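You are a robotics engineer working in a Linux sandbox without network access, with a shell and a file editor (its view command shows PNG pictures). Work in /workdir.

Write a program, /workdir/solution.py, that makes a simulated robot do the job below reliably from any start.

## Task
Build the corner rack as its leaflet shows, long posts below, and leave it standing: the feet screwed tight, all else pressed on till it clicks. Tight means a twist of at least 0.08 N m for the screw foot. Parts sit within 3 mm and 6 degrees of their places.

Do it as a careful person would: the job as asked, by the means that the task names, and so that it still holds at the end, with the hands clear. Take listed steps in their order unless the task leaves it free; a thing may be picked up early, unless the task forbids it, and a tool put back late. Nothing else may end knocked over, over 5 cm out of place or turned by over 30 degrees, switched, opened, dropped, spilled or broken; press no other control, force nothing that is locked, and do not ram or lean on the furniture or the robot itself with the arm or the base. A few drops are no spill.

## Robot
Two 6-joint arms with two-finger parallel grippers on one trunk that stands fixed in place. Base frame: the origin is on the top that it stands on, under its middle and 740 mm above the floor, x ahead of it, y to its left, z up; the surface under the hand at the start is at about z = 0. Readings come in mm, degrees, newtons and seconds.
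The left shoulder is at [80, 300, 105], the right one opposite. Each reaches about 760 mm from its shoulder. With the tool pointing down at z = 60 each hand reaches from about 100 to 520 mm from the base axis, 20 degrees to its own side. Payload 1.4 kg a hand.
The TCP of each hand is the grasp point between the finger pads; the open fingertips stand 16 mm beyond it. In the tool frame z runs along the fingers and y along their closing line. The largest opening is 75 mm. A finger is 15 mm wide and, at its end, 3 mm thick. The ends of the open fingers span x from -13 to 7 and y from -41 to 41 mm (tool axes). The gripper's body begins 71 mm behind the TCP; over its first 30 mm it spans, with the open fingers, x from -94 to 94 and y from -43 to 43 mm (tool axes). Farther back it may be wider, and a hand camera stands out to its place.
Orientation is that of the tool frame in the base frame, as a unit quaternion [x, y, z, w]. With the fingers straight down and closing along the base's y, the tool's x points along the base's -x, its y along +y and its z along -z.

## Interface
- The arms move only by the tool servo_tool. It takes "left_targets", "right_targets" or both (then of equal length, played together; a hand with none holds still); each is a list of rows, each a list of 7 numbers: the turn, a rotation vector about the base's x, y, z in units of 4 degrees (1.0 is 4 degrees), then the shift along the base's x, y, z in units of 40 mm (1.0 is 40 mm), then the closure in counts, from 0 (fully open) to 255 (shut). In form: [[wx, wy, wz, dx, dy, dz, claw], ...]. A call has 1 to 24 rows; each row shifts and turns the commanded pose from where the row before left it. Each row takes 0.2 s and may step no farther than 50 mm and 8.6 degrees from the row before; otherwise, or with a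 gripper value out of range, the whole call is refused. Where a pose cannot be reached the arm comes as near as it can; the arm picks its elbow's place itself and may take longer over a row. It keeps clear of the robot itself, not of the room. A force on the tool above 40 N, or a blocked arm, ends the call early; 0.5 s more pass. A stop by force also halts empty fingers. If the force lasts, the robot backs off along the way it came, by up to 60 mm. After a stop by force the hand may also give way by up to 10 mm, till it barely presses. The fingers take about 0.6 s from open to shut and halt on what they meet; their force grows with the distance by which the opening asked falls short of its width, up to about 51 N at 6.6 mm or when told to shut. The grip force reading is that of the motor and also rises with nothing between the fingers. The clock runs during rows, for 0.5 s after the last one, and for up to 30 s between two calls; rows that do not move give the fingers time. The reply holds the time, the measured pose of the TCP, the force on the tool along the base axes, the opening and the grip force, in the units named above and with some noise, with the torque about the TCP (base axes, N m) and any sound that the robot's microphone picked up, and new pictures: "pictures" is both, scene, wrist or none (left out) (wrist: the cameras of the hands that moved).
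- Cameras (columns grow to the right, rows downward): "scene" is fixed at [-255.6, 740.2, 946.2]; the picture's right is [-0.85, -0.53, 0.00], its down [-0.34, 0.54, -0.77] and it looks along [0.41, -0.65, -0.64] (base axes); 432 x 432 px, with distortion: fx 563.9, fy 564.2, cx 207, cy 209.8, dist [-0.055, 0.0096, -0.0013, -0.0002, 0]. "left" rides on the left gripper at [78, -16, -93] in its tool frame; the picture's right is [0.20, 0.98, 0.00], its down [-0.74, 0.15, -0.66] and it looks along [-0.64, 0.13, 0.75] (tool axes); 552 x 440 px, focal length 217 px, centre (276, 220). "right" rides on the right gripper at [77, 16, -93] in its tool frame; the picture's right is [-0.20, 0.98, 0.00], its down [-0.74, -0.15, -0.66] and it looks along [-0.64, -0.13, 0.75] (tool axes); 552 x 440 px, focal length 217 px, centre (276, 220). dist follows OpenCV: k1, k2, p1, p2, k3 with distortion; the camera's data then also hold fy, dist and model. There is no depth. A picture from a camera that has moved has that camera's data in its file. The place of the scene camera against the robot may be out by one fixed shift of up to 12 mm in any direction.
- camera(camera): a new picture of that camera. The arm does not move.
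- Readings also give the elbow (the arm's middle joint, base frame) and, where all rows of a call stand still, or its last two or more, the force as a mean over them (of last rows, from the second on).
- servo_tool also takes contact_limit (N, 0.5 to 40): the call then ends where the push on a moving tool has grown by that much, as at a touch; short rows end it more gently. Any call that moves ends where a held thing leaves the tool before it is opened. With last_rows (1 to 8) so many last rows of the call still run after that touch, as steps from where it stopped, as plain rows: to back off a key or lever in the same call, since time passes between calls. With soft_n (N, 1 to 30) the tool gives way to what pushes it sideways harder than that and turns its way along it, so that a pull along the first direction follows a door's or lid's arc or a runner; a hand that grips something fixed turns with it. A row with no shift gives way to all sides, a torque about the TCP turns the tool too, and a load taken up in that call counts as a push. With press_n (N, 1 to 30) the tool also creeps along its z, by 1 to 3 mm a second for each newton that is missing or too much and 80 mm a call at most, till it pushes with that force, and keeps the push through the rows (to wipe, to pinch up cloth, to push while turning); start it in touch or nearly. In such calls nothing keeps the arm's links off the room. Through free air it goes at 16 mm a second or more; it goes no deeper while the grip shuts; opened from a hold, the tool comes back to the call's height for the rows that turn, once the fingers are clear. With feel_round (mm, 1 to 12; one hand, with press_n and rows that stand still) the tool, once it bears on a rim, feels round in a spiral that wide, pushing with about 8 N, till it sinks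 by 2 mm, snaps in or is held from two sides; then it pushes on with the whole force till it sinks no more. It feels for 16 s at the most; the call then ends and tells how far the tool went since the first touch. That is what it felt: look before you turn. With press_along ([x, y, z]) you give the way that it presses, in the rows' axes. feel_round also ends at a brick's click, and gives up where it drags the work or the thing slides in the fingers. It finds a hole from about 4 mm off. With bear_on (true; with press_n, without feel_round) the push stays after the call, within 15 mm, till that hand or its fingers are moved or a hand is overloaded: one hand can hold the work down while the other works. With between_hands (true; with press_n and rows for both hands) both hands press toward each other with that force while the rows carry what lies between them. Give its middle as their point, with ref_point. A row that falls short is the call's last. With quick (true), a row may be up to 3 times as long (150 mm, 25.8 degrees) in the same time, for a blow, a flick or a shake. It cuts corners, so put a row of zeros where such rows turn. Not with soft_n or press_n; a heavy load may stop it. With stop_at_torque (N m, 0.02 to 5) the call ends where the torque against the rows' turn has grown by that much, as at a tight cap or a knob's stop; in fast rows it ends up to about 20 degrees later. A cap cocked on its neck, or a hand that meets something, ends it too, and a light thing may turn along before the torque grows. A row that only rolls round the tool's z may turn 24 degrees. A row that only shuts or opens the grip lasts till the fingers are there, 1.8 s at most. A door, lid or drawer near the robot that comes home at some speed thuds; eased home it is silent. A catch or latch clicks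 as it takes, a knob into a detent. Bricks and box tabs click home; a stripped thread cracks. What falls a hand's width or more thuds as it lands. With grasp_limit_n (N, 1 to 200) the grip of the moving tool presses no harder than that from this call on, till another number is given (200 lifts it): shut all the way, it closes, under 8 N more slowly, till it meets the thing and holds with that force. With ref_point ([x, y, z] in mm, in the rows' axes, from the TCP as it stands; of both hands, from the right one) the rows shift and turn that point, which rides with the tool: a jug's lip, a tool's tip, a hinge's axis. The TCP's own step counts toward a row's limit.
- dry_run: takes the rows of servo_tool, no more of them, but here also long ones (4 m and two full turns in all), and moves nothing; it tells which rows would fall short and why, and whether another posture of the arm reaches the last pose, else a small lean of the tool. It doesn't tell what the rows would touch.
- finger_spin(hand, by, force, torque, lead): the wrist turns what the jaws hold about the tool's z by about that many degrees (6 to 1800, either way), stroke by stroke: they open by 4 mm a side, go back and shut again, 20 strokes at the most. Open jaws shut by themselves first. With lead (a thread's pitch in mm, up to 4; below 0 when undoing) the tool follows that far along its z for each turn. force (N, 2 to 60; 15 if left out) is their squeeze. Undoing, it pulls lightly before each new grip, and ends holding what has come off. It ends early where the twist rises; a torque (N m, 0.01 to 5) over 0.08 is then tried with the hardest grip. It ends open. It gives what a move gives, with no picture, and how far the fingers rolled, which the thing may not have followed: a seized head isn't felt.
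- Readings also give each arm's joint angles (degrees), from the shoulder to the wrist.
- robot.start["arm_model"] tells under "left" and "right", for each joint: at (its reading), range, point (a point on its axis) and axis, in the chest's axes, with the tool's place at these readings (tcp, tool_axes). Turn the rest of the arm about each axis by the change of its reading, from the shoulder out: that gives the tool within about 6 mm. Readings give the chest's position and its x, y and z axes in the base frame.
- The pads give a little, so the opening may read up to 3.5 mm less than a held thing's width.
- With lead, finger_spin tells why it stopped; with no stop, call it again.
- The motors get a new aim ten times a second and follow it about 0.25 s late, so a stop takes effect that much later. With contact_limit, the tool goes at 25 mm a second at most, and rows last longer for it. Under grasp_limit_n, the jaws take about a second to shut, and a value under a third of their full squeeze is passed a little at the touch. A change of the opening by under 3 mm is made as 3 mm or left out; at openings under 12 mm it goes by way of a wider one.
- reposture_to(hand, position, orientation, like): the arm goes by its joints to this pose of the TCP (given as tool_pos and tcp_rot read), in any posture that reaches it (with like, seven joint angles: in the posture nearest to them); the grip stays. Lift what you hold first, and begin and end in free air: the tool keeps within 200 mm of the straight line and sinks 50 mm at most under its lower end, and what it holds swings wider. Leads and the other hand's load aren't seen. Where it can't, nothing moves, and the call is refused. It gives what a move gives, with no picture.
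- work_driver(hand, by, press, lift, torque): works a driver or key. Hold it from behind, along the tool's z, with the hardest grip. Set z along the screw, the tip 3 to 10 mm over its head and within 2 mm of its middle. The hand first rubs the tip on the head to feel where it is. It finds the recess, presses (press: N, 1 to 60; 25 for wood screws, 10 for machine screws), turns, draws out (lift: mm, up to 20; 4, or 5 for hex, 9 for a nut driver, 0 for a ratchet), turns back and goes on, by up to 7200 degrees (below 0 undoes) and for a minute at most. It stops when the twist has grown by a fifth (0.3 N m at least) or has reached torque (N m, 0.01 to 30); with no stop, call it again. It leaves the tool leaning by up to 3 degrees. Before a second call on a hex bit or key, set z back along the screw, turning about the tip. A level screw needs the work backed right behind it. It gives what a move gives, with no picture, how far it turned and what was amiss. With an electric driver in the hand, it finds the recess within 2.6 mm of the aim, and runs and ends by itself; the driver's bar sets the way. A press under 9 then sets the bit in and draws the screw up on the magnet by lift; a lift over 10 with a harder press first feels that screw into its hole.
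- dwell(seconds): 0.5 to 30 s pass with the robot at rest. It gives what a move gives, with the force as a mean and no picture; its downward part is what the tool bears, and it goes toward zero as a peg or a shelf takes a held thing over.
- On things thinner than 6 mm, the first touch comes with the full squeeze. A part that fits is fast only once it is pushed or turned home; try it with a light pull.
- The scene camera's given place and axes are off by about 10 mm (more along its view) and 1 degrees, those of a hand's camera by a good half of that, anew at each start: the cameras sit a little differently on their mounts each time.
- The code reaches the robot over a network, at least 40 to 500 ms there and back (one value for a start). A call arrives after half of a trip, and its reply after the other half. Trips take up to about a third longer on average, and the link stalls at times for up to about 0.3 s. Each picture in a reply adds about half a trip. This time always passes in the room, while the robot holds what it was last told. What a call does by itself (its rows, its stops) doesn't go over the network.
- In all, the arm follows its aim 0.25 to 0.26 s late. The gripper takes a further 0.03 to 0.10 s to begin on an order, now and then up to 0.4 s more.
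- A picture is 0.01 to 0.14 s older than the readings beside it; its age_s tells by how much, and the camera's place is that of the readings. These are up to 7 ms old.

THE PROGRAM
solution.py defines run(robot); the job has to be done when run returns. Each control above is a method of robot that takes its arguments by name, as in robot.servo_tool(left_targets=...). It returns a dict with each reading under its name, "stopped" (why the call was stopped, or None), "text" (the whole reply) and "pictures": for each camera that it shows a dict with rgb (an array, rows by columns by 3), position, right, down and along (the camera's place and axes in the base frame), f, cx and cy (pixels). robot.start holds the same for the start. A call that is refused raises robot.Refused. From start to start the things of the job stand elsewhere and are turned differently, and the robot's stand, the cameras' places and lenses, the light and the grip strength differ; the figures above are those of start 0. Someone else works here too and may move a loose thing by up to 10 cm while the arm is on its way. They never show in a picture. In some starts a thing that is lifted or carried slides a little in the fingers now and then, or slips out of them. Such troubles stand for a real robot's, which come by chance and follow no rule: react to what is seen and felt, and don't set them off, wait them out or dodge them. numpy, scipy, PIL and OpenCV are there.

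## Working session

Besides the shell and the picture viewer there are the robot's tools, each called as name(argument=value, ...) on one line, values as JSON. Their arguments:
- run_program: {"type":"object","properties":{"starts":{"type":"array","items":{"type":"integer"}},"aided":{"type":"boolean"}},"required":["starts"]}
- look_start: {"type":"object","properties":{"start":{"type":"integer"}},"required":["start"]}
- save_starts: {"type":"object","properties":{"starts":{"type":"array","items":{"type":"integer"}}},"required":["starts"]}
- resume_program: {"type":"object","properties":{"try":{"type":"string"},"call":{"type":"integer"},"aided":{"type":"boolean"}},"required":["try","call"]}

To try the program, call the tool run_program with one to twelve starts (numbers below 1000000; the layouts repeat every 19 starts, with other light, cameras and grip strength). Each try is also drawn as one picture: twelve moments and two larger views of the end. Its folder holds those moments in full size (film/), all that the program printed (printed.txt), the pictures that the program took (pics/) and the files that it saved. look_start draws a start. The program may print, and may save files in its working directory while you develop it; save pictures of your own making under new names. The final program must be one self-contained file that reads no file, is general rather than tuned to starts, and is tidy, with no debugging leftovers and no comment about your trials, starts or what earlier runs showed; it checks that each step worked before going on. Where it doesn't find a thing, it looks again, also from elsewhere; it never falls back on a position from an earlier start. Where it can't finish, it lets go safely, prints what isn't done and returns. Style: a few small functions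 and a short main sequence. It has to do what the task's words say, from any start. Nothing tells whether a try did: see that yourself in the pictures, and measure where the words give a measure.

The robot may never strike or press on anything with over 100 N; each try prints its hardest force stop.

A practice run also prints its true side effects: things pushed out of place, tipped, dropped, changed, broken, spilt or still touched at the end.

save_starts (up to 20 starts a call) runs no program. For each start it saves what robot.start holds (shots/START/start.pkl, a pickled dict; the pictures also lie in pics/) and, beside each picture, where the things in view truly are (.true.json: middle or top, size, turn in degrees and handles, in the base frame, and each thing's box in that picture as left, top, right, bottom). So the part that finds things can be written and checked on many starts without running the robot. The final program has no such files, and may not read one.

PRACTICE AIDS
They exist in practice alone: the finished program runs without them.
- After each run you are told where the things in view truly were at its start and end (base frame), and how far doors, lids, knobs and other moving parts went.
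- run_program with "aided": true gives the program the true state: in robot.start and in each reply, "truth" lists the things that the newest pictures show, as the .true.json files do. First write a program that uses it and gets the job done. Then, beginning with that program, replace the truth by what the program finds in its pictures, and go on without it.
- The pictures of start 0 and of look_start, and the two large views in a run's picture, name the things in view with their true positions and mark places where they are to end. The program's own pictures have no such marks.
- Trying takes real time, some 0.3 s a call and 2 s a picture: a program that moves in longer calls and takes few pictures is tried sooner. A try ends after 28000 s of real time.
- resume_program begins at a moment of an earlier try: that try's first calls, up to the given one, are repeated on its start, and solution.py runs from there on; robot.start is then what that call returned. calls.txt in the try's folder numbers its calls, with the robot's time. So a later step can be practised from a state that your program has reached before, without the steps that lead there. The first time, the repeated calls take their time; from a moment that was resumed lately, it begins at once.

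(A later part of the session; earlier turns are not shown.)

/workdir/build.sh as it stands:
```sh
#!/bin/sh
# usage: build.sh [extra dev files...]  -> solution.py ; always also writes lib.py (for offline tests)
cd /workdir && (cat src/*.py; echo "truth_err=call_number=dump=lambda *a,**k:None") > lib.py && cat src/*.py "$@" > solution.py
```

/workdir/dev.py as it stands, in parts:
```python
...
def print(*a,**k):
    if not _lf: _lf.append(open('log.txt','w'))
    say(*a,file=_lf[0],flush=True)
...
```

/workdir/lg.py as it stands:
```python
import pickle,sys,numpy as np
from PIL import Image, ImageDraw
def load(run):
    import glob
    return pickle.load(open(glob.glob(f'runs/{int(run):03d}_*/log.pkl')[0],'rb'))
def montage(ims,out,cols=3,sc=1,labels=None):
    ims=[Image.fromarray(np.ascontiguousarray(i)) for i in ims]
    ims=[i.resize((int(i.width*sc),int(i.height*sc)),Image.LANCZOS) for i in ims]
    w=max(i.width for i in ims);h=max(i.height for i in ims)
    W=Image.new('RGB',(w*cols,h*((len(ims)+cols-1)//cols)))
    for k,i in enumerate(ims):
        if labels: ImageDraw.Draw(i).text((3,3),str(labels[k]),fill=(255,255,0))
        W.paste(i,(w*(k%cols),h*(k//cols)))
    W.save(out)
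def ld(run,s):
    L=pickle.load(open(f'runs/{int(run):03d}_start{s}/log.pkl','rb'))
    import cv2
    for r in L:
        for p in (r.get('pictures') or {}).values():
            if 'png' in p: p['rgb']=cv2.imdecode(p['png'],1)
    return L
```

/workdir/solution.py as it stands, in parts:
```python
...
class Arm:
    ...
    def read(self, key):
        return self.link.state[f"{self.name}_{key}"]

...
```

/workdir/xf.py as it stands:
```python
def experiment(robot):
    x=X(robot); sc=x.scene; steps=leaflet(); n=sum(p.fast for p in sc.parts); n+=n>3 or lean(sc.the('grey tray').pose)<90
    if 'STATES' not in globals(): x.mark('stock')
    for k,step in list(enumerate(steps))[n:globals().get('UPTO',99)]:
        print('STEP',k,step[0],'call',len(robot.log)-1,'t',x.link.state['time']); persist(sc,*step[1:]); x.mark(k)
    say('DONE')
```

```bash
cd /workdir; cat src/d_find.py
```

```text
# ---------------------------------------------------------------- finding the block and the small parts

RANDOM = np.random.default_rng(0)
VOXEL = 3.0
FLAT, STANDING, ANY_WAY = [0.2, 0.2, 4, 5, 5, 0.3], [4, 4, 4, 3, 3, 0.3], [6, 6, 6, 4, 4, 4]


def top_view(shots, xs, ys, z):
    """Tones against the table's on a level, as the median of the pictures that show each point."""
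    points = np.stack(grid(xs, ys, [z]), 1)
    tones = np.ma.masked_all((len(shots), len(points), 3), "f4")
    for layer, shot in zip(tones, shots):
        seen = shot.sees(points)
        layer[seen] = sample(shot.tones, shot.project(points[seen])) - shot.arm.table_tone
    return np.vstack([np.ma.median(row, axis=0).filled(0) for row in np.array_split(tones, 10, 1)]).reshape(len(xs), len(ys), 3)


def look_up(volume, low, points):
    """A voxel volume's values at points; zero outside it."""
    cells = np.rint((points - low) / VOXEL).astype(int)
    inside = ((cells >= 0) & (cells < volume.shape)).all(-1)
    return volume[tuple(np.moveaxis(cells * inside[..., None], -1, 0))] * inside


def climb(score, poses, freedom, keep=120):
    """Improves the best of many poses by random steps. Returns them best first, with their scores."""
    poses = poses[np.argsort(-np.concatenate([score(chunk) for chunk in np.array_split(poses, 20)]))[:keep]]
    for size in np.geomspace(8, 1, 14):
        steps = RANDOM.normal(size=(16 * len(poses), 6)) * freedom * size
        steps[:len(poses)] = 0
        tried = np.tile(poses, (16, 1, 1))
        tried[:, :3, :3] = Rotation.from_rotvec(steps[:, :3], degrees=True).as_matrix() @ tried[:, :3, :3]
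        tried[:, :3, 3] += steps[:, 3:]
        scores = score(tried).reshape(16, -1)
        poses = tried.reshape(16, -1, 4, 4)[scores.argmax(0), np.arange(len(poses))]
    order = np.argsort(-scores.max(0))
    return poses[order], scores.max(0)[order]


def find_block(shots):
    """The fit of the block: a rectangle that is browner than the table around it and dark at its holes."""
    low = np.array([40.0, -660, 0])
    tones = top_view(shots, np.arange(low[0], 660, VOXEL), np.arange(low[1], 100, VOXEL), BLOCK_TOP)[:, :, None]
    brown, dark = np.clip(tones @ [0.75, -1, 0], 0, 0.25), np.clip(gaussian_filter(tones @ BLACK, 1.5), 0.3, 1)
    inner, outer = [BLOCK.edges[:320:3, :3] * [1 + d / 142, 1 + d / 84, 0] for d in (-7, 9)]
    holes = np.stack(grid(list(BLOCK_ROWS.values()), BLOCK_COLUMNS, [0]), 1)

    def score(poses):
        contrast = look_up(brown, low, place(poses, inner)) - look_up(brown, low, place(poses, outer))
        return contrast.mean(-1) + 0.3 * look_up(dark, low, place(poses, holes)).mean(-1)

    x, y, yaw = grid(np.arange(180, 520, 12), np.arange(-540, -100, 12), np.arange(0, 360, 6))
    best = climb(score, shift(x, y) @ turn(2, yaw), [0, 0, 0.4, 1, 1, 0])[0][0]
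    return Fit(BLOCK, best, best_views(shots, BLOCK, best, (), 6), FLAT, spans=(6, 5, 4, 3, 2, 1.5))


def tinted(shot, tint):
    """The pixels of a part's colour, with its highlights filled in."""
    mask = (shot.tones - shot.arm.table_tone) @ tint > (0.22 if tint is BRASS else 0.6)
    return cv2.erode(cv2.dilate(mask.astype("u1"), np.ones((7, 7))), np.ones((5, 5)))


def silhouette(shot, shape, T):
    """The pixels that a shape covers, and a few more around."""
    mask = np.zeros(SIZE[::-1], "u1")
    for piece in shape.pieces:
        cv2.fillConvexPoly(mask, cv2.convexHull(np.clip(shot.project(place(T, piece)), -3000, 3000).astype("i4")), 1)
    return cv2.dilate(mask, np.ones((11, 11)))


def on_mask(shot, mask, points):
    return np.concatenate([look_up(mask.T, 0, shot.project(chunk) * VOXEL) > 0 for chunk in np.array_split(points, 20)])


class Cloud:
    """The voxels of a region that have a colour in the pictures that show them, known things left out."""

    def __init__(self, shots, tint, low, high, known):
        axes = [np.arange(a, b, VOXEL) for a, b in zip(low, high)]
        points, self.shots, self.low, self.size = np.stack(grid(*axes), 1), shots, np.array(low), list(map(len, axes))
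        masks = [(s, tinted(s, tint)) for s in shots]
        self.likely = sum(on_mask(*mask, points).astype("u1") for mask in masks) >= 2
        self.points = points[self.likely]
        self.votes = np.array([on_mask(*mask, self.points) for mask in masks])
        self.seen = np.array([s.sees(self.points, known) for s in shots])
        for shape, T in known:
            if shape.tint is tint:
                self.remove(shape, T)

    def remove(self, shape, T):
        self.seen &= ~np.array([on_mask(s, silhouette(s, shape, T), self.points) for s in self.shots])

    def search(self, shape):
        """Distinct poses at which a shape fills the cloud, best first."""
        share = np.clip(2 * (self.votes & self.seen).sum(0) / (self.seen.sum(0) + 1.0) - 0.7, 0, 1)
        if (share > 0.3).sum() < 10:
            return []
        volume, count = np.zeros(self.size), 40000
        volume.ravel()[self.likely] = share
        core = shape.middle + RANDOM.uniform(-1, 1, (8000, 3)) * shape.half
        core, volume = core[shape.distance(core) < -1.5][:60], gaussian_filter(volume, 0.7)
        yaw, tilt = RANDOM.uniform(0, 360, (2, count))
        poses = shift(*RANDOM.choice(self.points[share > 0.3], count).T) @ turn(2, yaw) @ turn(1, tilt)
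        poses, scores = climb(lambda T: look_up(volume, self.low, place(T, core - shape.middle)).mean(-1),
                              poses @ shift(*(shape.middle - RANDOM.choice(core, count)).T), [2, 2, 2, 0.6, 0.6, 0.6])
        found = []
        for T in poses[scores > 0.15] @ shift(*-shape.middle):
            if all(shape.distance(place(inv(other) @ T, core)).mean() > 1 for other in found):
                found.append(T)
        return found[:4]


def rested(shape, T):
    """A pose in which a small part nearly lies on the table, made to lie there on its nearest broad side."""
    corners = np.vstack(shape.pieces)
    if shape.tint is None or shape is RAIL and lean(T) < 30 or place(T, corners)[:, 2].min() > 3.5:
        return T
    hull = ConvexHull(corners)
    a, b, c = corners[hull.simplices.T]
    areas = norm(np.cross(b - a, c - a))
    sides = hull.equations[areas > areas.max() / 8, :3] @ T[:3, :3].T
    down = sides[sides[:, 2].argmin()]
    T = nudge(T, np.r_[np.degrees(np.cross(down, -UP)) * (down[2] < -0.99), 0, 0, 0], shape.middle)
    return shift(z=-place(T, corners)[:, 2].min()) @ T


def best_views(shots, shape, T, blockers, count):
    """The pictures that show the most of a part, and largest."""
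    points = place(T, shape.skin[::len(shape.skin) // 30 + 1])
    worth = [s.sees(points, blockers).mean() / norm(s.camera[:3, 3] - points.mean(0)) for s in shots]
    return [shots[k] for k in np.argsort(worth)[::-1][:count]]


def find_loose(shape, cloud, blockers):
    """The fit of the best match of a shape in a cloud, or None."""
    fits = []
    for T in cloud.search(shape):
        views, guesses, doubt = best_views(cloud.shots, shape, T, blockers, 4), [T], ANY_WAY
        if shape in (FOOT, FINIAL):
            ways = [np.eye(4), turn(0, 180), *turn(2, np.arange(0, 360, 30)) @ turn(1, 90)]
            guesses = [rested(shape, shift(*spot(T, shape.middle)) @ way @ shift(*-shape.middle)) for way in ways]
            doubt = [1, 1, 15, 4, 4, 3]
        fit = max((Fit(shape, guess, views, doubt, blockers, (4, 3, 2, 1.5)) for guess in guesses), key=lambda f: f.quality)
        fits.append(Fit(shape, fit.pose, views, doubt, blockers))
        if fits[-1].quality > 0.62:
            break
    resting = [f for f in fits if clearances([(shape, f.pose[None])], blockers + [TABLE]).min() < 6]
    return max((f for f in resting if f.quality > 0.42 and f.hits > 40), key=lambda f: f.quality, default=None)


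def solid(corners):
    return Shape([corners], 500), np.eye(4)


TABLE = solid(box((-300, 900), (-900, 900), (-100, 0)))
MOUNTS = [solid(corners) for y in (-300, 300)  # the arms' bases, as the robot itself keeps clear of them
          for corners in (box((-40, 103), (y - 107, y + 107), (0, 62)), barrel((55, 0), (55, 150), centre=(60, y)))]


def find_fixtures(shots, trays):
    """The wall on the right, the leaflet, the ground of the kit beyond the trays and the robot's stand."""
    xs, ys = np.arange(80, 640, 2.0), np.arange(-660, 120, 2.0)
    pale = top_view(shots, xs, ys, 0) @ BRASS < -0.1
    table_edge = ys[(pale[xs < 200].mean(0) > 0.5) & (ys < -430)].max(initial=-660)
    foot = xs[(pale[:, np.abs(ys + 140) < 100].mean(1) > 0.7) & (xs > 520)].min(initial=620) - 3
    sheet = ys[(pale[np.abs(xs - foot - 12) < 6].mean(0) < 0.5) & (ys < -140)].max(initial=-660) - 4
    kit = max(place(T, TRAY.skin)[:, 1].max() for T in trays.values()) + 25
    return [solid(box((-300, 900), (-900, table_edge), (0, 900))),
            solid(np.vstack([box((foot, 760), (sheet, 700), [0]), box((foot + 165, 760), (sheet, 700), [330])])),
            solid(box((130, 700), (kit, 700), (0, 60))), solid(barrel((55, 0), (55, 700))), *MOUNTS]
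```

```bash
cd /workdir; ./build.sh dev.py xf.py; python3 -c "import ast;ast.parse(open('solution.py').read())"; df -h /workdir | tail -1; free -m | head -2
```

```text
/dev/vda        252G   12G   71G  14% /
               total        used        free      shared  buff/cache   available
Mem:            3984         372        3362          13         500        3612
```

run_program(starts=[102,103,105,106,111,113,99], aided=true)

```text
start 102: the program ran to its end; ended at 2069 s after 952 calls; force stops 0; side effects: none; picture: runs/051_start102/film.png
truly, at the start (base frame, mm): grey corner tray middle [341.0, -205.0, 15.0], turned 89.0 degrees; screw foot middle [275.0, -367.0, 23.0], turned -96.0 degrees; screw foot middle [269.0, -423.0, 23.0], turned -96.0 degrees; screw foot middle [263.0, -478.0, 23.0], turned -96.0 degrees; long post middle [442.0, -385.0, 59.0], turned -96.0 degrees; long post middle [436.0, -441.0, 59.0], turned -96.0 degrees; long post middle [430.0, -496.0, 59.0], turned -96.0 degrees; pink corner tray middle [207.0, 41.0, 15.0], turned 34.0 degrees; short post middle [387.0, -379.0, 43.0], turned -96.0 degrees; short post middle [381.0, -435.0, 43.0], turned -96.0 degrees; short post middle [374.0, -490.0, 43.0], turned -96.0 degrees; white corner tray middle [456.0, 66.0, 15.0], turned -85.0 degrees; post finial middle [182.0, -249.0, 11.0], turned -162.0 degrees; post finial middle [493.0, -125.0, 11.0], turned -136.0 degrees; post finial middle [503.0, -239.0, 11.0], turned 156.0 degrees; guard rail middle [487.0, -447.0, 30.0], turned -96.0 degrees
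truly, at the end (base frame, mm): grey corner tray middle [340.0, -141.0, 31.0], turned -78.0 degrees; screw foot middle [402.0, -128.0, 14.0], turned 86.0 degrees; screw foot middle [333.0, -236.0, 14.0], turned -178.0 degrees; long post middle [402.0, -128.0, 86.0], turned -78.0 degrees; long post middle [333.0, -236.0, 86.0], turned -123.0 degrees; long post middle [294.0, -59.0, 86.0], turned -16.0 degrees; pink corner tray middle [340.0, -141.0, 141.0], turned -78.0 degrees; short post middle [402.0, -128.0, 181.0], turned -33.0 degrees; short post middle [333.0, -236.0, 180.0], turned -78.0 degrees; short post middle [294.0, -59.0, 180.0], turned -18.0 degrees; white corner tray middle [340.0, -141.0, 220.0], turned -78.0 degrees; post finial middle [333.0, -236.0, 239.0], turned -148.0 degrees; post finial middle [402.0, -128.0, 239.0], turned 85.0 degrees; post finial middle [294.0, -59.0, 239.0], turned 48.0 degrees; guard rail middle [285.0, -154.0, 246.0], turned -78.0 degrees; drawer knob middle [380.0, 270.0, 20.0], turned -90.0 degrees
stock 62; 0 147; 1 235; 2 348; 3 448; 4 478; 5 514; 6 545; 7 599; 8 638; 9 665; 10 693; 11 763; 12 799; 13 859; 14 920; 15 952; DONE
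calls 953 real 2116 MB 432

start 103: the program ran to its end; ended at 1056 s after 464 calls; force stops 0; side effects: rk foot1 is still touched; picture: runs/051_start103/film.png
truly, at the start (base frame, mm): grey corner tray middle [401.0, -74.0, 15.0], turned 81.0 degrees; screw foot middle [237.0, -255.0, 23.0], turned -85.0 degrees; screw foot middle [241.0, -311.0, 23.0], turned -85.0 degrees; screw foot middle [246.0, -367.0, 23.0], turned -85.0 degrees; long post middle [404.0, -241.0, 59.0], turned -85.0 degrees; long post middle [409.0, -297.0, 59.0], turned -85.0 degrees; long post middle [413.0, -353.0, 59.0], turned -85.0 degrees; pink corner tray middle [261.0, 174.0, 15.0], turned -110.0 degrees; short post middle [348.0, -246.0, 43.0], turned -85.0 degrees; short post middle [353.0, -302.0, 43.0], turned -85.0 degrees; short post middle [358.0, -357.0, 43.0], turned -85.0 degrees; white corner tray middle [469.0, 160.0, 15.0], turned -90.0 degrees; post finial middle [555.0, -378.0, 11.0], turned 162.0 degrees; post finial middle [233.0, -83.0, 11.0], turned -84.0 degrees; post finial middle [402.0, -399.0, 11.0], turned 37.0 degrees; guard rail middle [460.0, -293.0, 30.0], turned -85.0 degrees
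truly, at the end (base frame, mm): grey corner tray middle [303.0, -87.0, 68.0], turned -140.0 degrees; screw foot middle [392.0, -50.0, 57.0], turned 84.0 degrees; screw foot middle [269.0, -36.0, 91.0], turned 90.0 degrees; screw foot middle [258.0, -163.0, 105.0], turned -53.0 degrees; long post middle [404.0, -241.0, 59.0], turned -85.0 degrees; long post middle [409.0, -297.0, 59.0], turned -85.0 degrees; long post middle [413.0, -353.0, 59.0], turned -85.0 degrees; pink corner tray middle [261.0, 174.0, 15.0], turned -110.0 degrees; short post middle [353.0, -302.0, 43.0], turned -85.0 degrees; short post middle [358.0, -357.0, 43.0], turned -85.0 degrees; white corner tray middle [469.0, 160.0, 15.0], turned -90.0 degrees; post finial middle [555.0, -378.0, 11.0], turned 162.0 degrees; post finial middle [201.0, -24.0, 11.0], turned 54.0 degrees; post finial middle [402.0, -399.0, 11.0], turned 37.0 degrees; guard rail middle [460.0, -293.0, 30.0], turned -85.0 degrees; post block middle [346.0, -302.0, 11.0], turned -85.0 degrees
stock 62; 0 159; 1 301; 2 416; EXC Stopped('out of reach, approached as far as the arm can: row 1 (row 1: the arm would meet the other arm; short by 7.0 mm and 6.0 degrees)') ['persist', 'persist', 'free_hands', 'free_hand', 'put_back', 'set_down', 'carry', 'travel', 'follow']
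calls 465 real 1545 MB 436

start 105: the program ran to its end; ended at 1906 s after 898 calls; force stops 0; side effects: none; picture: runs/051_start105/film.png
truly, at the start (base frame, mm): grey corner tray middle [349.0, -62.0, 15.0], turned 90.0 degrees; screw foot middle [248.0, -257.0, 23.0], turned -91.0 degrees; screw foot middle [247.0, -313.0, 23.0], turned -91.0 degrees; screw foot middle [246.0, -369.0, 23.0], turned -91.0 degrees; long post middle [421.0, -260.0, 59.0], turned -89.0 degrees; long post middle [415.0, -315.0, 59.0], turned -91.0 degrees; long post middle [414.0, -371.0, 59.0], turned -91.0 degrees; pink corner tray middle [260.0, 170.0, 15.0], turned -92.0 degrees; short post middle [360.0, -258.0, 43.0], turned -91.0 degrees; short post middle [359.0, -314.0, 43.0], turned -91.0 degrees; short post middle [358.0, -370.0, 43.0], turned -91.0 degrees; white corner tray middle [465.0, 159.0, 15.0], turned -89.0 degrees; post finial middle [226.0, -206.0, 11.0], turned -4.0 degrees; post finial middle [491.0, -125.0, 11.0], turned 89.0 degrees; post finial middle [362.0, -206.0, 11.0], turned 24.0 degrees; guard rail middle [466.0, -316.0, 30.0], turned -91.0 degrees
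truly, at the end (base frame, mm): grey corner tray middle [362.0, -17.0, 31.0], turned -74.0 degrees; screw foot middle [311.0, 62.0, 14.0], turned 63.0 degrees; screw foot middle [423.0, 1.0, 14.0], turned 96.0 degrees; screw foot middle [362.0, -112.0, 14.0], turned -98.0 degrees; long post middle [423.0, 1.0, 86.0], turned -41.0 degrees; long post middle [362.0, -112.0, 86.0], turned -29.0 degrees; long post middle [311.0, 62.0, 86.0], turned -28.0 degrees; pink corner tray middle [362.0, -17.0, 141.0], turned -74.0 degrees; short post middle [423.0, 1.0, 181.0], turned -59.0 degrees; short post middle [362.0, -112.0, 180.0], turned -14.0 degrees; short post middle [311.0, 62.0, 180.0], turned -28.0 degrees; white corner tray middle [362.0, -17.0, 220.0], turned -74.0 degrees; post finial middle [311.0, 62.0, 239.0], turned 121.0 degrees; post finial middle [423.0, 1.0, 239.0], turned -81.0 degrees; post finial middle [362.0, -112.0, 239.0], turned -73.0 degrees; guard rail middle [309.0, -33.0, 246.0], turned -74.0 degrees
stock 62; 0 147; 1 294; 2 382; 3 475; 4 506; 5 536; 6 567; 7 619; 8 653; 9 682; 10 709; 11 772; 12 803; 13 832; 14 862; 15 898; DONE
calls 899 real 2072 MB 465

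start 106: the program ran to its end; ended at 2238 s after 1060 calls; force stops 1, the hardest at 40 N; side effects: none; picture: runs/051_start106/film.png
truly, at the start (base frame, mm): grey corner tray middle [378.0, -68.0, 15.0], turned 95.0 degrees; screw foot middle [284.0, -258.0, 23.0], turned -90.0 degrees; screw foot middle [284.0, -314.0, 23.0], turned -90.0 degrees; screw foot middle [284.0, -370.0, 23.0], turned -90.0 degrees; long post middle [452.0, -260.0, 59.0], turned -90.0 degrees; long post middle [452.0, -316.0, 59.0], turned -90.0 degrees; long post middle [452.0, -372.0, 59.0], turned -90.0 degrees; pink corner tray middle [166.0, 55.0, 15.0], turned 87.0 degrees; short post middle [396.0, -259.0, 43.0], turned -90.0 degrees; short post middle [396.0, -315.0, 43.0], turned -90.0 degrees; short post middle [396.0, -371.0, 43.0], turned -90.0 degrees; white corner tray middle [413.0, 172.0, 15.0], turned -85.0 degrees; post finial middle [210.0, -336.0, 11.0], turned -7.0 degrees; post finial middle [299.0, -204.0, 11.0], turned 16.0 degrees; post finial middle [210.0, -289.0, 11.0], turned -30.0 degrees; guard rail middle [204.0, -137.0, 4.0], turned 72.0 degrees
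truly, at the end (base frame, mm): grey corner tray middle [415.0, -117.0, 31.0], turned 147.0 degrees; screw foot middle [506.0, -143.0, 14.0], turned -69.0 degrees; screw foot middle [381.0, -171.0, 14.0], turned 38.0 degrees; screw foot middle [353.0, -46.0, 14.0], turned -18.0 degrees; long post middle [381.0, -171.0, 86.0], turned -47.0 degrees; long post middle [353.0, -46.0, 86.0], turned -47.0 degrees; long post middle [506.0, -143.0, 86.0], turned -108.0 degrees; pink corner tray middle [415.0, -117.0, 141.0], turned 147.0 degrees; short post middle [506.0, -143.0, 180.0], turned -94.0 degrees; short post middle [354.0, -45.0, 180.0], turned -33.0 degrees; short post middle [381.0, -170.0, 181.0], turned -47.0 degrees; white corner tray middle [415.0, -117.0, 220.0], turned 148.0 degrees; post finial middle [506.0, -143.0, 239.0], turned -131.0 degrees; post finial middle [381.0, -171.0, 239.0], turned -69.0 degrees; post finial middle [353.0, -46.0, 239.0], turned 146.0 degrees; guard rail middle [445.0, -70.0, 246.0], turned 147.0 degrees
stock 62; 0 186; 1 329; 2 438; 3 500; 4 532; 5 568; 6 598; 7 651; 8 683; 9 710; 10 757; 11 838; 12 868; 13 928; 14 993; 15 1060; DONE
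calls 1061 real 2219 MB 442

start 111: the program ran to its end; ended at 2414 s after 1115 calls; force stops 0; side effects: none; picture: runs/051_start111/film.png
truly, at the start (base frame, mm): grey corner tray middle [385.0, -87.0, 15.0], turned 89.0 degrees; screw foot middle [273.0, -244.0, 23.0], turned -90.0 degrees; screw foot middle [273.0, -300.0, 23.0], turned -90.0 degrees; screw foot middle [272.0, -356.0, 23.0], turned -90.0 degrees; long post middle [441.0, -246.0, 59.0], turned -90.0 degrees; long post middle [441.0, -302.0, 59.0], turned -90.0 degrees; long post middle [440.0, -358.0, 59.0], turned -90.0 degrees; pink corner tray middle [216.0, 171.0, 15.0], turned -90.0 degrees; short post middle [385.0, -245.0, 43.0], turned -90.0 degrees; short post middle [385.0, -301.0, 43.0], turned -90.0 degrees; short post middle [384.0, -357.0, 43.0], turned -90.0 degrees; white corner tray middle [469.0, 160.0, 15.0], turned -90.0 degrees; post finial middle [259.0, -53.0, 11.0], turned -61.0 degrees; post finial middle [211.0, -295.0, 11.0], turned -121.0 degrees; post finial middle [561.0, -337.0, 11.0], turned 67.0 degrees; guard rail middle [422.0, -392.0, 16.0], turned 6.0 degrees
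truly, at the end (base frame, mm): grey corner tray middle [368.0, -119.0, 31.0], turned 137.0 degrees; screw foot middle [452.0, -161.0, 14.0], turned -75.0 degrees; screw foot middle [324.0, -165.0, 14.0], turned -130.0 degrees; screw foot middle [321.0, -37.0, 14.0], turned 67.0 degrees; long post middle [321.0, -37.0, 86.0], turned -58.0 degrees; long post middle [452.0, -161.0, 86.0], turned -88.0 degrees; long post middle [324.0, -165.0, 86.0], turned -104.0 degrees; pink corner tray middle [368.0, -119.0, 141.0], turned 137.0 degrees; short post middle [452.0, -161.0, 180.0], turned -44.0 degrees; short post middle [321.0, -37.0, 180.0], turned -88.0 degrees; short post middle [324.0, -165.0, 181.0], turned -59.0 degrees; white corner tray middle [368.0, -119.0, 220.0], turned 137.0 degrees; post finial middle [324.0, -165.0, 239.0], turned -112.0 degrees; post finial middle [321.0, -37.0, 239.0], turned 69.0 degrees; post finial middle [452.0, -161.0, 239.0], turned -145.0 degrees; guard rail middle [406.0, -78.0, 246.0], turned 137.0 degrees
stock 62; 0 175; 1 392; 2 526; 3 582; 4 618; 5 647; 6 679; 7 732; 8 767; 9 798; 10 832; 11 891; 12 925; 13 989; 14 1049; 15 1115; DONE
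calls 1116 real 2242 MB 469

start 113: the program ran to its end; ended at 2554 s after 1023 calls; force stops 0; side effects: none; picture: runs/051_start113/film.png
truly, at the start (base frame, mm): grey corner tray middle [380.0, -83.0, 15.0], turned 90.0 degrees; screw foot middle [270.0, -254.0, 23.0], turned -90.0 degrees; screw foot middle [270.0, -310.0, 23.0], turned -90.0 degrees; screw foot middle [270.0, -366.0, 23.0], turned -90.0 degrees; long post middle [438.0, -254.0, 59.0], turned -90.0 degrees; long post middle [438.0, -310.0, 59.0], turned -90.0 degrees; long post middle [438.0, -366.0, 59.0], turned -90.0 degrees; pink corner tray middle [172.0, 114.0, 15.0], turned -171.0 degrees; short post middle [382.0, -254.0, 43.0], turned -90.0 degrees; short post middle [382.0, -310.0, 43.0], turned -90.0 degrees; short post middle [382.0, -366.0, 43.0], turned -90.0 degrees; white corner tray middle [469.0, 160.0, 15.0], turned -90.0 degrees; post finial middle [211.0, -350.0, 11.0], turned 107.0 degrees; post finial middle [215.0, -248.0, 11.0], turned 154.0 degrees; post finial middle [464.0, -215.0, 10.0], turned 89.0 degrees; guard rail middle [512.0, -382.0, 4.0], turned 44.0 degrees
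truly, at the end (base frame, mm): grey corner tray middle [298.0, -84.0, 31.0], turned 166.0 degrees; screw foot middle [392.0, -79.0, 14.0], turned -51.0 degrees; screw foot middle [216.0, -37.0, 14.0], turned 147.0 degrees; long post middle [283.0, -146.0, 86.0], turned -13.0 degrees; long post middle [216.0, -37.0, 86.0], turned 17.0 degrees; long post middle [392.0, -79.0, 86.0], turned -59.0 degrees; pink corner tray middle [298.0, -84.0, 141.0], turned 166.0 degrees; short post middle [392.0, -79.0, 180.0], turned -14.0 degrees; short post middle [216.0, -36.0, 180.0], turned -29.0 degrees; short post middle [283.0, -146.0, 181.0], turned -59.0 degrees; white corner tray middle [298.0, -84.0, 220.0], turned 166.0 degrees; post finial middle [216.0, -37.0, 239.0], turned 90.0 degrees; post finial middle [283.0, -146.0, 239.0], turned 142.0 degrees; post finial middle [392.0, -79.0, 239.0], turned 99.0 degrees; guard rail middle [310.0, -30.0, 246.0], turned 166.0 degrees; post block middle [375.0, -310.0, 11.0], turned -90.0 degrees
stock 62; 0 164; 1 300; 2 386; 3 454; 4 486; 5 519; 6 554; 7 601; 8 635; 9 666; 10 696; 11 743; 12 774; 13 828; 14 913; 15 1023; DONE
calls 1024 real 2576 MB 416

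start 99: the program ran to its end; ended at 2532 s after 1055 calls; force stops 0; side effects: none; picture: runs/051_start99/film.png
truly, at the start (base frame, mm): grey corner tray middle [351.0, -95.0, 15.0], turned 91.0 degrees; screw foot middle [270.0, -254.0, 23.0], turned -90.0 degrees; screw foot middle [270.0, -310.0, 23.0], turned -90.0 degrees; screw foot middle [270.0, -366.0, 23.0], turned -90.0 degrees; long post middle [438.0, -254.0, 59.0], turned -90.0 degrees; long post middle [438.0, -310.0, 59.0], turned -90.0 degrees; long post middle [438.0, -366.0, 59.0], turned -90.0 degrees; pink corner tray middle [208.0, 146.0, 15.0], turned 88.0 degrees; short post middle [382.0, -254.0, 43.0], turned -90.0 degrees; short post middle [382.0, -310.0, 43.0], turned -90.0 degrees; short post middle [382.0, -366.0, 43.0], turned -90.0 degrees; white corner tray middle [448.0, 135.0, 15.0], turned -89.0 degrees; post finial middle [326.0, -366.0, 25.0], turned -50.0 degrees; post finial middle [209.0, -212.0, 11.0], turned 162.0 degrees; post finial middle [277.0, -422.0, 11.0], turned 161.0 degrees; guard rail middle [493.0, -101.0, 4.0], turned -105.0 degrees
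truly, at the end (base frame, mm): grey corner tray middle [280.0, -80.0, 31.0], turned 165.0 degrees; screw foot middle [374.0, -77.0, 14.0], turned -69.0 degrees; screw foot middle [199.0, -31.0, 14.0], turned 2.0 degrees; long post middle [199.0, -30.0, 86.0], turned 15.0 degrees; long post middle [374.0, -77.0, 86.0], turned -75.0 degrees; pink corner tray middle [280.0, -80.0, 141.0], turned 165.0 degrees; short post middle [374.0, -77.0, 180.0], turned -30.0 degrees; short post middle [199.0, -31.0, 180.0], turned -30.0 degrees; white corner tray middle [280.0, -80.0, 220.0], turned 165.0 degrees; post finial middle [263.0, -141.0, 239.0], turned 65.0 degrees; post finial middle [199.0, -30.0, 239.0], turned 119.0 degrees; post finial middle [374.0, -77.0, 239.0], turned 87.0 degrees; guard rail middle [294.0, -26.0, 246.0], turned 165.0 degrees; post block middle [375.0, -310.0, 11.0], turned -90.0 degrees; little drawer middle [270.0, 364.0, 19.0], turned -180.0 degrees; little drawer middle [270.0, 486.0, 19.0], turned -180.0 degrees
stock 62; 0 145; 1 241; 2 355; 3 478; 4 510; 5 543; 6 579; 7 637; 8 670; 9 702; 10 734; 11 783; 12 815; 13 848; 14 990; 15 1055; DONE
calls 1056 real 2172 MB 423
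```

```bash
cd /workdir; awk '/STEP 3/,0' runs/051_start103/log.txt | cut -c1-230 | grep -v "^    \s*[~^]" | head -90; grep "trying again\|leant" runs/051_*/log.txt | cut -c1-200
```

```text
STEP 3 turning the grey tray over call 416 t 892.3
   site 380 -20 210 24.6 [7.5 2.5 2.5 2.5 2.4 3.3 1.5 0.8 0.8 0.8]
   relocate finial left [233.5 -81.7  10.4] [188.1  29.1  10.4] [8.5 9.2 9.9 7.8 8.  9.7 9.9 9.1 8.7 9.6]
   measure finial q0.00 h0 [-0.  0. -0.  0.  0.  0.] err 0,1,-1
the finial is not where it was; trying again
   stock finial q0.11 h17 [-0.9 -0.8  9.7 13.   4.5  0.9]
   seek: lost [] 9
   site 360 -40 180 25.7 [6.6 2.8 2.6 2.7 2.7 3.8 1.8 0.9 1.  0.9]
   handover 1.1454830840455592 1.1454830840455592 [328.6 -32.3 229.9] [-0.3  0.9 -0.2] 1.9173450891218256
   measure grey tray q0.98 h317 [ 0.1  0.1 -1.5 -1.   0.2  0.1] err 0,1,0
   gripped grey tray at 26.4 of 27.2 [0.2 0.  0.4 0.2 0.2 1. ]
   measure grey tray q0.84 h216 [ 0.6  0.1  0.  -0.1  0.4  1.5] err 0,0,1
   measure grey tray q0.24 h65 [-0.6 -1.  -0.2 -1.2 -0.7  0.5] err 18,2,-2
   measure grey tray q0.26 h125 [ 1.6  2.7  2.5 -0.8  3.9  0.6] err 19,7,-2
the grey tray is not where it was; trying again
   # 460 {'right hand out of reach, approached as far as the arm can': 'row 16 (row 16: the arm would meet the other arm; short by 7.0 mm and '}
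out of reach, approached as far as the arm can: row 16 (row 16: the arm would meet the other arm; short by 7.0 mm and 6.0 degrees); trying again
Traceback (most recent call last):
  File "solution.py", line 1513, in set_down
    goal = carry(scene, arm, part, goal)
  File "solution.py", line 1492, in carry
    travel(scene, arm, hovers[np.flatnonzero(arm.model.room(hovers) > 2.5).max(initial=0)])
  File "solution.py", line 1362, in travel
    arm.follow(way)
  File "solution.py", line 946, in follow
    raise Stopped(short[0])
<run_path>.Stopped: out of reach, approached as far as the arm can: row 16 (row 16: the arm would meet the other arm; short by 7.0 mm and 6.0 degrees)
   # 461 {'right hand out of reach, approached as far as the arm can': 'row 1 (row 1: the arm would meet the other arm; short by 7.0 mm and 6.'}
out of reach, approached as far as the arm can: row 1 (row 1: the arm would meet the other arm; short by 7.0 mm and 6.0 degrees); trying again
Traceback (most recent call last):
  File "solution.py", line 1513, in set_down
    goal = carry(scene, arm, part, goal)
  File "solution.py", line 1492, in carry
    travel(scene, arm, hovers[np.flatnonzero(arm.model.room(hovers) > 2.5).max(initial=0)])
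  File "solution.py", line 1362, in travel
    arm.follow(way)
  File "solution.py", line 946, in follow
    raise Stopped(short[0])
<run_path>.Stopped: out of reach, approached as far as the arm can: row 1 (row 1: the arm would meet the other arm; short by 7.0 mm and 6.0 degrees)
   # 462 {'right hand out of reach, approached as far as the arm can': 'row 1 (row 1: the arm would meet the other arm; short by 7.0 mm and 6.'}
out of reach, approached as far as the arm can: row 1 (row 1: the arm would meet the other arm; short by 7.0 mm and 6.0 degrees); trying again
Traceback (most recent call last):
  File "solution.py", line 1513, in set_down
    goal = carry(scene, arm, part, goal)
  File "solution.py", line 1492, in carry
    travel(scene, arm, hovers[np.flatnonzero(arm.model.room(hovers) > 2.5).max(initial=0)])
  File "solution.py", line 1362, in travel
    arm.follow(way)
  File "solution.py", line 946, in follow
    raise Stopped(short[0])
<run_path>.Stopped: out of reach, approached as far as the arm can: row 1 (row 1: the arm would meet the other arm; short by 7.0 mm and 6.0 degrees)
   # 463 {'right hand out of reach, approached as far as the arm can': 'row 1 (row 1: the arm would meet the other arm; short by 7.0 mm and 6.'}
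out of reach, approached as far as the arm can: row 1 (row 1: the arm would meet the other arm; short by 7.0 mm and 6.0 degrees); trying again
Traceback (most recent call last):
  File "solution.py", line 1513, in set_down
    goal = carry(scene, arm, part, goal)
  File "solution.py", line 1492, in carry
    travel(scene, arm, hovers[np.flatnonzero(arm.model.room(hovers) > 2.5).max(initial=0)])
  File "solution.py", line 1362, in travel
    arm.follow(way)
  File "solution.py", line 946, in follow
    raise Stopped(short[0])
<run_path>.Stopped: out of reach, approached as far as the arm can: row 1 (row 1: the arm would meet the other arm; short by 7.0 mm and 6.0 degrees)
   # 464 {'right hand out of reach, approached as far as the arm can': 'row 1 (row 1: the arm would meet the other arm; short by 7.0 mm and 6.'}
out of reach, approached as far as the arm can: row 1 (row 1: the arm would meet the other arm; short by 7.0 mm and 6.0 degrees); trying again
Traceback (most recent call last):
  File "solution.py", line 1513, in set_down
    goal = carry(scene, arm, part, goal)
  File "solution.py", line 1492, in carry
    travel(scene, arm, hovers[np.flatnonzero(arm.model.room(hovers) > 2.5).max(initial=0)])
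  File "solution.py", line 1362, in travel
    arm.follow(way)
  File "solution.py", line 946, in follow
    raise Stopped(short[0])
<run_path>.Stopped: out of reach, approached as far as the arm can: row 1 (row 1: the arm would meet the other arm; short by 7.0 mm and 6.0 degrees)
Traceback (most recent call last):
  File "solution.py", line 2312, in run
    try: experiment(robot)
  File "solution.py", line 2358, in experiment
    print('STEP',k,step[0],'call',len(robot.log)-1,'t',x.link.state['time']); persist(sc,*step[1:]); x.mark(k)
  File "solution.py", line 2263, in persist
    raise trouble
  File "solution.py", line 2253, in persist
    free_hands(scene)
  File "solution.py", line 2232, in free_hands
    free_hand(scene, arm, for_good)
  File "solution.py", line 2217, in free_hand
    put_back(scene, arm, part)
  File "solution.py", line 1533, in put_back
    set_down(scene, arm, part, home if np.isfinite(costs[0]) else goals[costs.argmin()])
runs/051_start103/log.txt:the finial is not where it was; trying again
runs/051_start103/log.txt:the grey tray is not where it was; trying again
runs/051_start103/log.txt:out of reach, approached as far as the arm can: row 16 (row 16: the arm would meet the other arm; short by 7.0 mm and 6.0 degrees); trying again
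runs/051_start103/log.txt:out of reach, approached as far as the arm can: row 1 (row 1: the arm would meet the other arm; short by 7.0 mm and 6.0 degrees); trying again
runs/051_start103/log.txt:out of reach, approached as far as the arm can: row 1 (row 1: the arm would meet the other arm; short by 7.0 mm and 6.0 degrees); trying again
runs/051_start103/log.txt:out of reach, approached as far as the arm can: row 1 (row 1: the arm would meet the other arm; short by 7.0 mm and 6.0 degrees); trying again
runs/051_start103/log.txt:out of reach, approached as far as the arm can: row 1 (row 1: the arm would meet the other arm; short by 7.0 mm and 6.0 degrees); trying again
runs/051_start106/log.txt:stopped in row 3 (left hand): the force on the tool passed its limit at 40 N (the readings are from after the stop); the commanded pose is now the measured one; trying again
runs/051_start111/log.txt:stopped in row 1 (right hand): the held thing left the tool; the commanded pose is now the measured one; trying again
runs/051_start111/log.txt:the grey tray is not met where it was seen; trying again
runs/051_start113/log.txt:the finial is not where it was; trying again
runs/051_start113/log.txt:the right arm finds no free way; trying again
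```

View /workdir/runs/051_start103/film.png

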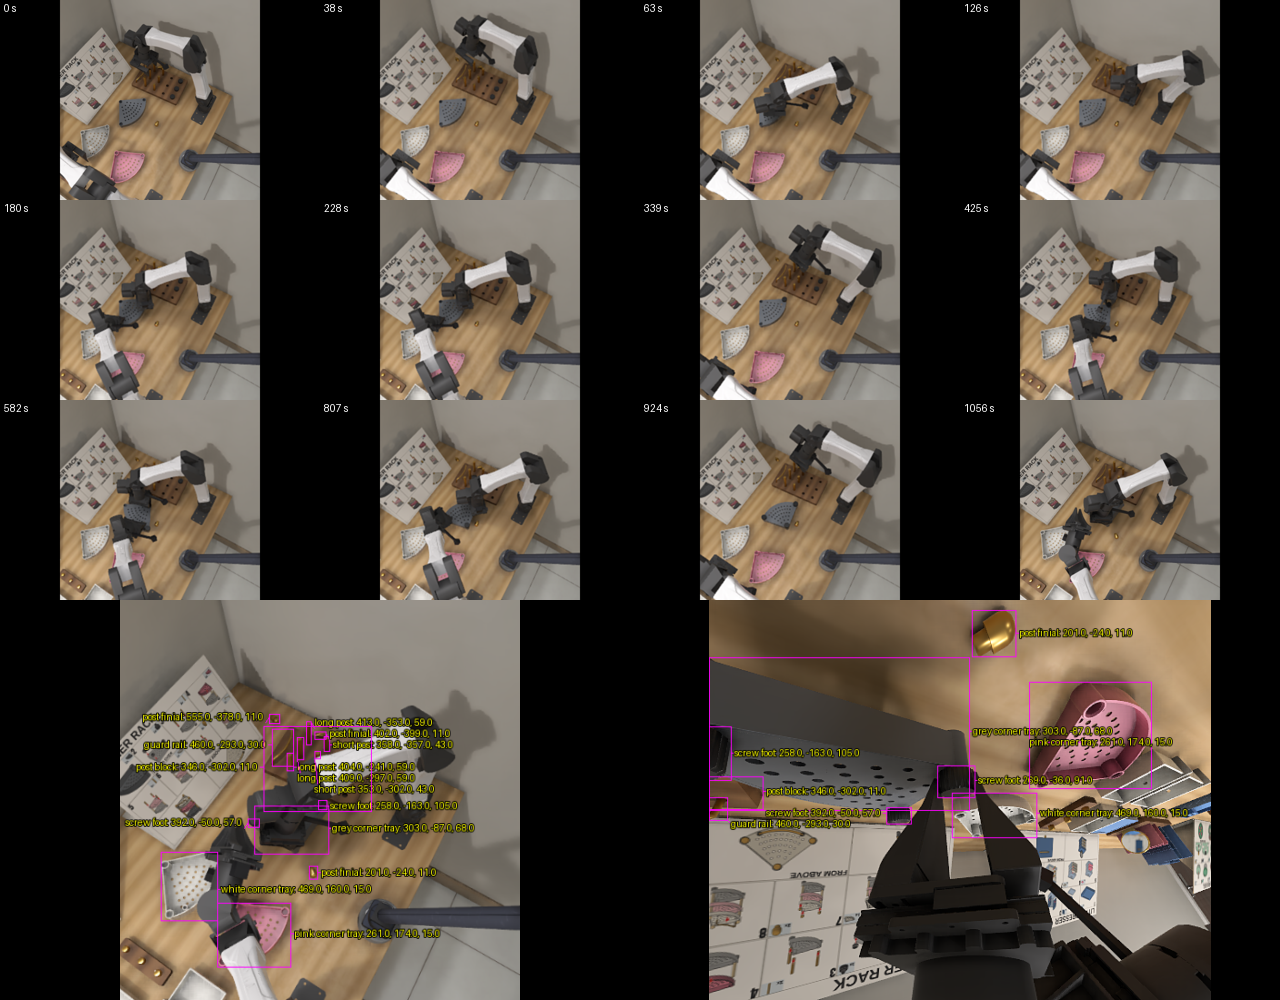

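```bash
cd /workdir; cat m6.py; python3 - <<'E'
from off import *
L=ld(51,103)
for k in range(446,461):
    r=L[k]; t=[x for x in r.get('truth') or [] if 'grey' in x['name']]
    print(k,r['call'],list(r['kw'])[:2],r.get('right_tool_pos'),r.get('right_ft_force'),r.get('right_gripper_width'),[(x['centre'],x['yaw'],x['tilt']) for x in t])
E
cat v.py | head -30; grep -n -B12 -A22 "held thing left" runs/051_start111/log.txt | cut -c1-200 | grep -v "^\S*\s*[~^]"
```

```text
from off import *
import sys
run,start,lo,hi=map(int,sys.argv[1:5]); L=ld(run,start); who=sys.argv[5] if len(sys.argv)>5 else 'lr'
for k in range(lo,min(hi,len(L))):
    r=L[k]
    if 'left_tool_pos' not in r: print(k,r['call']); continue
    o=[]
    for n in ('left','right'):
        if n[0] in who: o+=[n[0].upper(),np.array(r[n+'_tool_pos']),'F',np.array(r[n+'_ft_force']),'q',np.array(r[n+'_joint angles']).round(0)[1:].astype(int),r[n+'_gripper_width']]
    print(k,''.join(x[0]+str(len(v)) for x,v in r['kw'].items() if 'targets' in x),*o,(r.get('stopped') or '')[:40],r.get('heard') or '')
446 camera ['camera'] None None None [([319.0, -76.0, 15.0], -124.0, 180)]
447 servo_tool ['right_targets'] [261.8, -55.3, 63.7] [0.2, -0.1, 0.5] 40.8 [([319.0, -76.0, 15.0], -124.0, 180)]
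448 servo_tool ['right_targets'] [265.8, -51.6, 44.7] [-1.0, 0.3, 0.4] 40.8 [([319.0, -76.0, 15.0], -124.0, 180)]
449 servo_tool ['right_targets'] [266.2, -51.8, 44.4] [0.1, 0.9, -0.8] 40.8 [([319.0, -76.0, 15.0], -124.0, 180)]
450 servo_tool ['right_targets', 'grasp_limit_n'] [266.5, -51.9, 44.6] [-0.2, 1.1, 0.2] 26.4 [([318.0, -75.0, 15.0], -124.0, 180)]
451 servo_tool ['right_targets'] [263.8, -54.1, 65.2] [-0.9, -0.4, -2.3] 26.4 [([315.0, -78.0, 35.0], -124.0, 179)]
452 servo_tool ['right_targets'] [265.3, -52.1, 72.5] [-0.8, 0.3, -3.0] 26.4 [([317.0, -75.0, 42.0], -124.0, 179)]
453 camera ['camera'] None None None [([317.0, -75.0, 42.0], -124.0, 179)]
454 servo_tool ['right_targets'] [345.8, -57.0, 288.4] [0.0, -0.4, -1.2] 26.2 [([309.0, -37.0, 224.0], -150.0, 95)]
455 camera ['camera'] None None None [([309.0, -37.0, 224.0], -150.0, 95)]
456 servo_tool ['right_targets'] [345.9, -56.1, 300.2] [-1.6, -0.1, -2.4] 26.2 [([310.0, -35.0, 236.0], -149.0, 95)]
457 servo_tool ['left_targets', 'grasp_limit_n'] [346.0, -56.1, 300.3] [-2.3, 0.3, -2.0] 26.2 [([310.0, -35.0, 236.0], -149.0, 95)]
458 servo_tool ['left_targets'] [346.0, -56.1, 300.4] [-1.8, 0.3, -2.6] 26.2 [([310.0, -35.0, 236.0], -149.0, 95)]
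459 camera ['camera'] None None None [([310.0, -35.0, 236.0], -149.0, 95)]
460 servo_tool ['right_targets'] [270.2, -48.0, 106.9] [-0.7, -2.0, -1.0] 26.2 [([304.0, -86.0, 68.0], -140.0, 163)]
# usage: v.py run start [fromstep [tostep]] [-a]  compact log view; hides good measures unless -a
import sys,re
a=[x for x in sys.argv[1:] if x[0]!='-']; al='-a' in sys.argv
lo=int(a[2]) if len(a)>2 else -1; hi=int(a[3]) if len(a)>3 else 99; step=-1; fn=[]
for l in open(f'runs/{int(a[0]):03d}_start{a[1]}/log.txt'):
    l=l.rstrip()
    if l.startswith('STEP'): step=int(l.split()[1])
    if not lo<=step<=hi or l.startswith(('MARK','Traceback','<run_path>')): continue
    m=re.match(r'  File .* in (\S+)',l)
    if m: fn.append(m[1]); continue
    if fn and l.startswith('    ') and not l.startswith(('      down','      push')): continue
    if fn: print('   TB',' '.join(fn)); fn=[]
    m=re.match(r'   measure .* q([\d.]+) h\d+ \[(.*)\] err (.*)',l)
    if m and not al:
        e=max(abs(float(v)) for v in m[3].split(',')) if m[3]!='None' else 0
        if float(m[1])>0.6 and e<=2 and max(abs(float(v)) for v in m[2].split())<4: continue
    if not al and (re.match(r'\s+\d{4} 0\.',l) or 'snap' in l): continue
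    print(re.sub(r'np\.float64|[\']','',re.sub(r' +',' ',l)).replace('[ ','[')[:210])
if fn: print('   TB',' '.join(fn))
27-   measure foot q0.83 h52 [ 0.2  0.2 -0.7  0.6 -0.1  0. ] err 0,-2,-0
28-   gripped foot at 26.6 of 27.2 [-0.   0.1 -0.1  0.   0.1  0.4]
29-   measure grey tray q0.94 h381 [-0.1  0.1 -0.3 -0.7 -2.2  0.3] err -1,-1,1
30-   measure grey tray q0.93 h188 [-0.1  0.1  0.2 -0.4  1.6 -0.1] err -1,0,0
31-      down 2.0 [ 0.2 -0.2  0.   0.5  0.1  9.4] [2.7, 2.6, 8.3]
32-   measure grey tray q0.91 h169 [-0.1  0.  -0.1 -0.3  0.2  0.1] err -0,-0,0
33-   measure grey tray q0.94 h173 [-0.   0.  -0.1 -0.2  0.  -0. ] err -1,-0,0
34-   measure grey tray q0.93 h178 [-0.   0.   0.1 -0.4  0.2 -0. ] err -1,-0,0
35-   measure grey tray q0.91 h172 [-0.   0.  -0.4 -0.1 -0.4 -0. ] err -0,-1,0
36-   measure grey tray q0.94 h185 [-0.  -0.   0.1 -0.5  0.3  0. ] err -1,-0,0
37-      stroke 2175 1 0.23 1.8 [-0.5 -0.2 -2.2]
38-   measure grey tray q0.96 h182 [ 0.  -0.  -0.6 -0.2 -0.1  0.1] err 0,1,1
39:   # 302 {'stopped': 'stopped in row 1 (right hand): the held thing left the tool; the comma'}
40:stopped in row 1 (right hand): the held thing left the tool; the commanded pose is now the measured one; trying again
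41-Traceback (most recent call last):
42-  File "solution.py", line 1921, in screw_foot
43-    screw_tight(scene, arm, foot, rolls)
45-  File "solution.py", line 1834, in screw_tight
46-    tight = twist(arm, tools[k:k + 1]) > np.median(running) + TIGHT
48-  File "solution.py", line 1809, in twist
49-    arm.follow(arm.leaning(tools, -FOOT_PUSH * UP), quick=True)
51-  File "solution.py", line 941, in follow
52-    raise Stopped(reply["stopped"])
53:<run_path>.Stopped: stopped in row 1 (right hand): the held thing left the tool; the commanded pose is now the measured one
54-   seek: lost [] 9
55-   relocate grey tray right [ 361.9 -104.3   15. ] [ 376.9 -109.7   15. ] [9.8 9.1 9.9 9.6 9.2 9.8 9.  9.9 9.6 9.2]
56-   measure grey tray q0.98 h370 [ 0.2 -0.1  0.2 -0.9 -0.3  0.2] err -0,-1,0
57-   gripped grey tray at 26.3 of 27.2 [-0.2  0.1 -0.1  0.2 -0.3  1. ]
58-   measure grey tray q0.87 h240 [ 0.2  0.4 -0.3 -0.6 -0.2  1. ] err 0,-1,0
59-   measure grey tray q0.84 h231 [-0.1  0.1 -0.1 -0.2 -0.   0.1] err 0,-1,1
60-      down -7.0 [ 0.2 -0.2  0.  -0.6  0.3  0.5] [1.3, 2.1, 6.7]
61-   measure grey tray q0.96 h353 [ 0.2 -0.1 -0.1 -0.5  0.9  0.3] err 0,-1,0
62-   measure grey tray q0.96 h321 [-0.1  0.  -0.5 -0.5 -1.4  0.4] err -0,-2,1
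63-   measure grey tray q0.99 h229 [-0.4  0.3  0.4 -0.2  1.3 -0.2] err -0,-1,0
64-   gripped grey tray at 26.6 of 27.2 [ 0.3 -0.1 -0.  -0.3  0.1  1.3]
65-      stroke 2205 2 0.23 0.0 [-1.1  0.3 -1.3]
66-   measure grey tray q0.97 h198 [ 0.1 -0.1 -1.8 -2.1 -1.3  0.1] err -0,-0,1
67-      stroke 2235 2 0.23 -0.4 [-1.5  0.4 -0.2]
68-MARK 1 call 392
69-STEP 2 foot call 392 t 814.8
70-   relocate grey tray right [ 373.6 -110.2   15. ] [372.5 -74.3  15. ] [5.3 6.6 5.3 6.6 5.5 5.5 5.1 8.4 6.5 8.1]
71-   measure grey tray q0.46 h152 [ 0.3  3.6 -4.5 -2.2  8.2  0.2] err 12,-5,0
72-the grey tray is not met where it was seen; trying again
73-   stock grey tray q0.23 h268 [ 2.1 -5.1 -4.2  4.3 -5.2 -0.8]
74-   seek: lost [] 9
75-   measure foot q0.75 h47 [-0.8 -0.3 -0.  -1.  -1.4 -0.1] err -0,-1,-1
```

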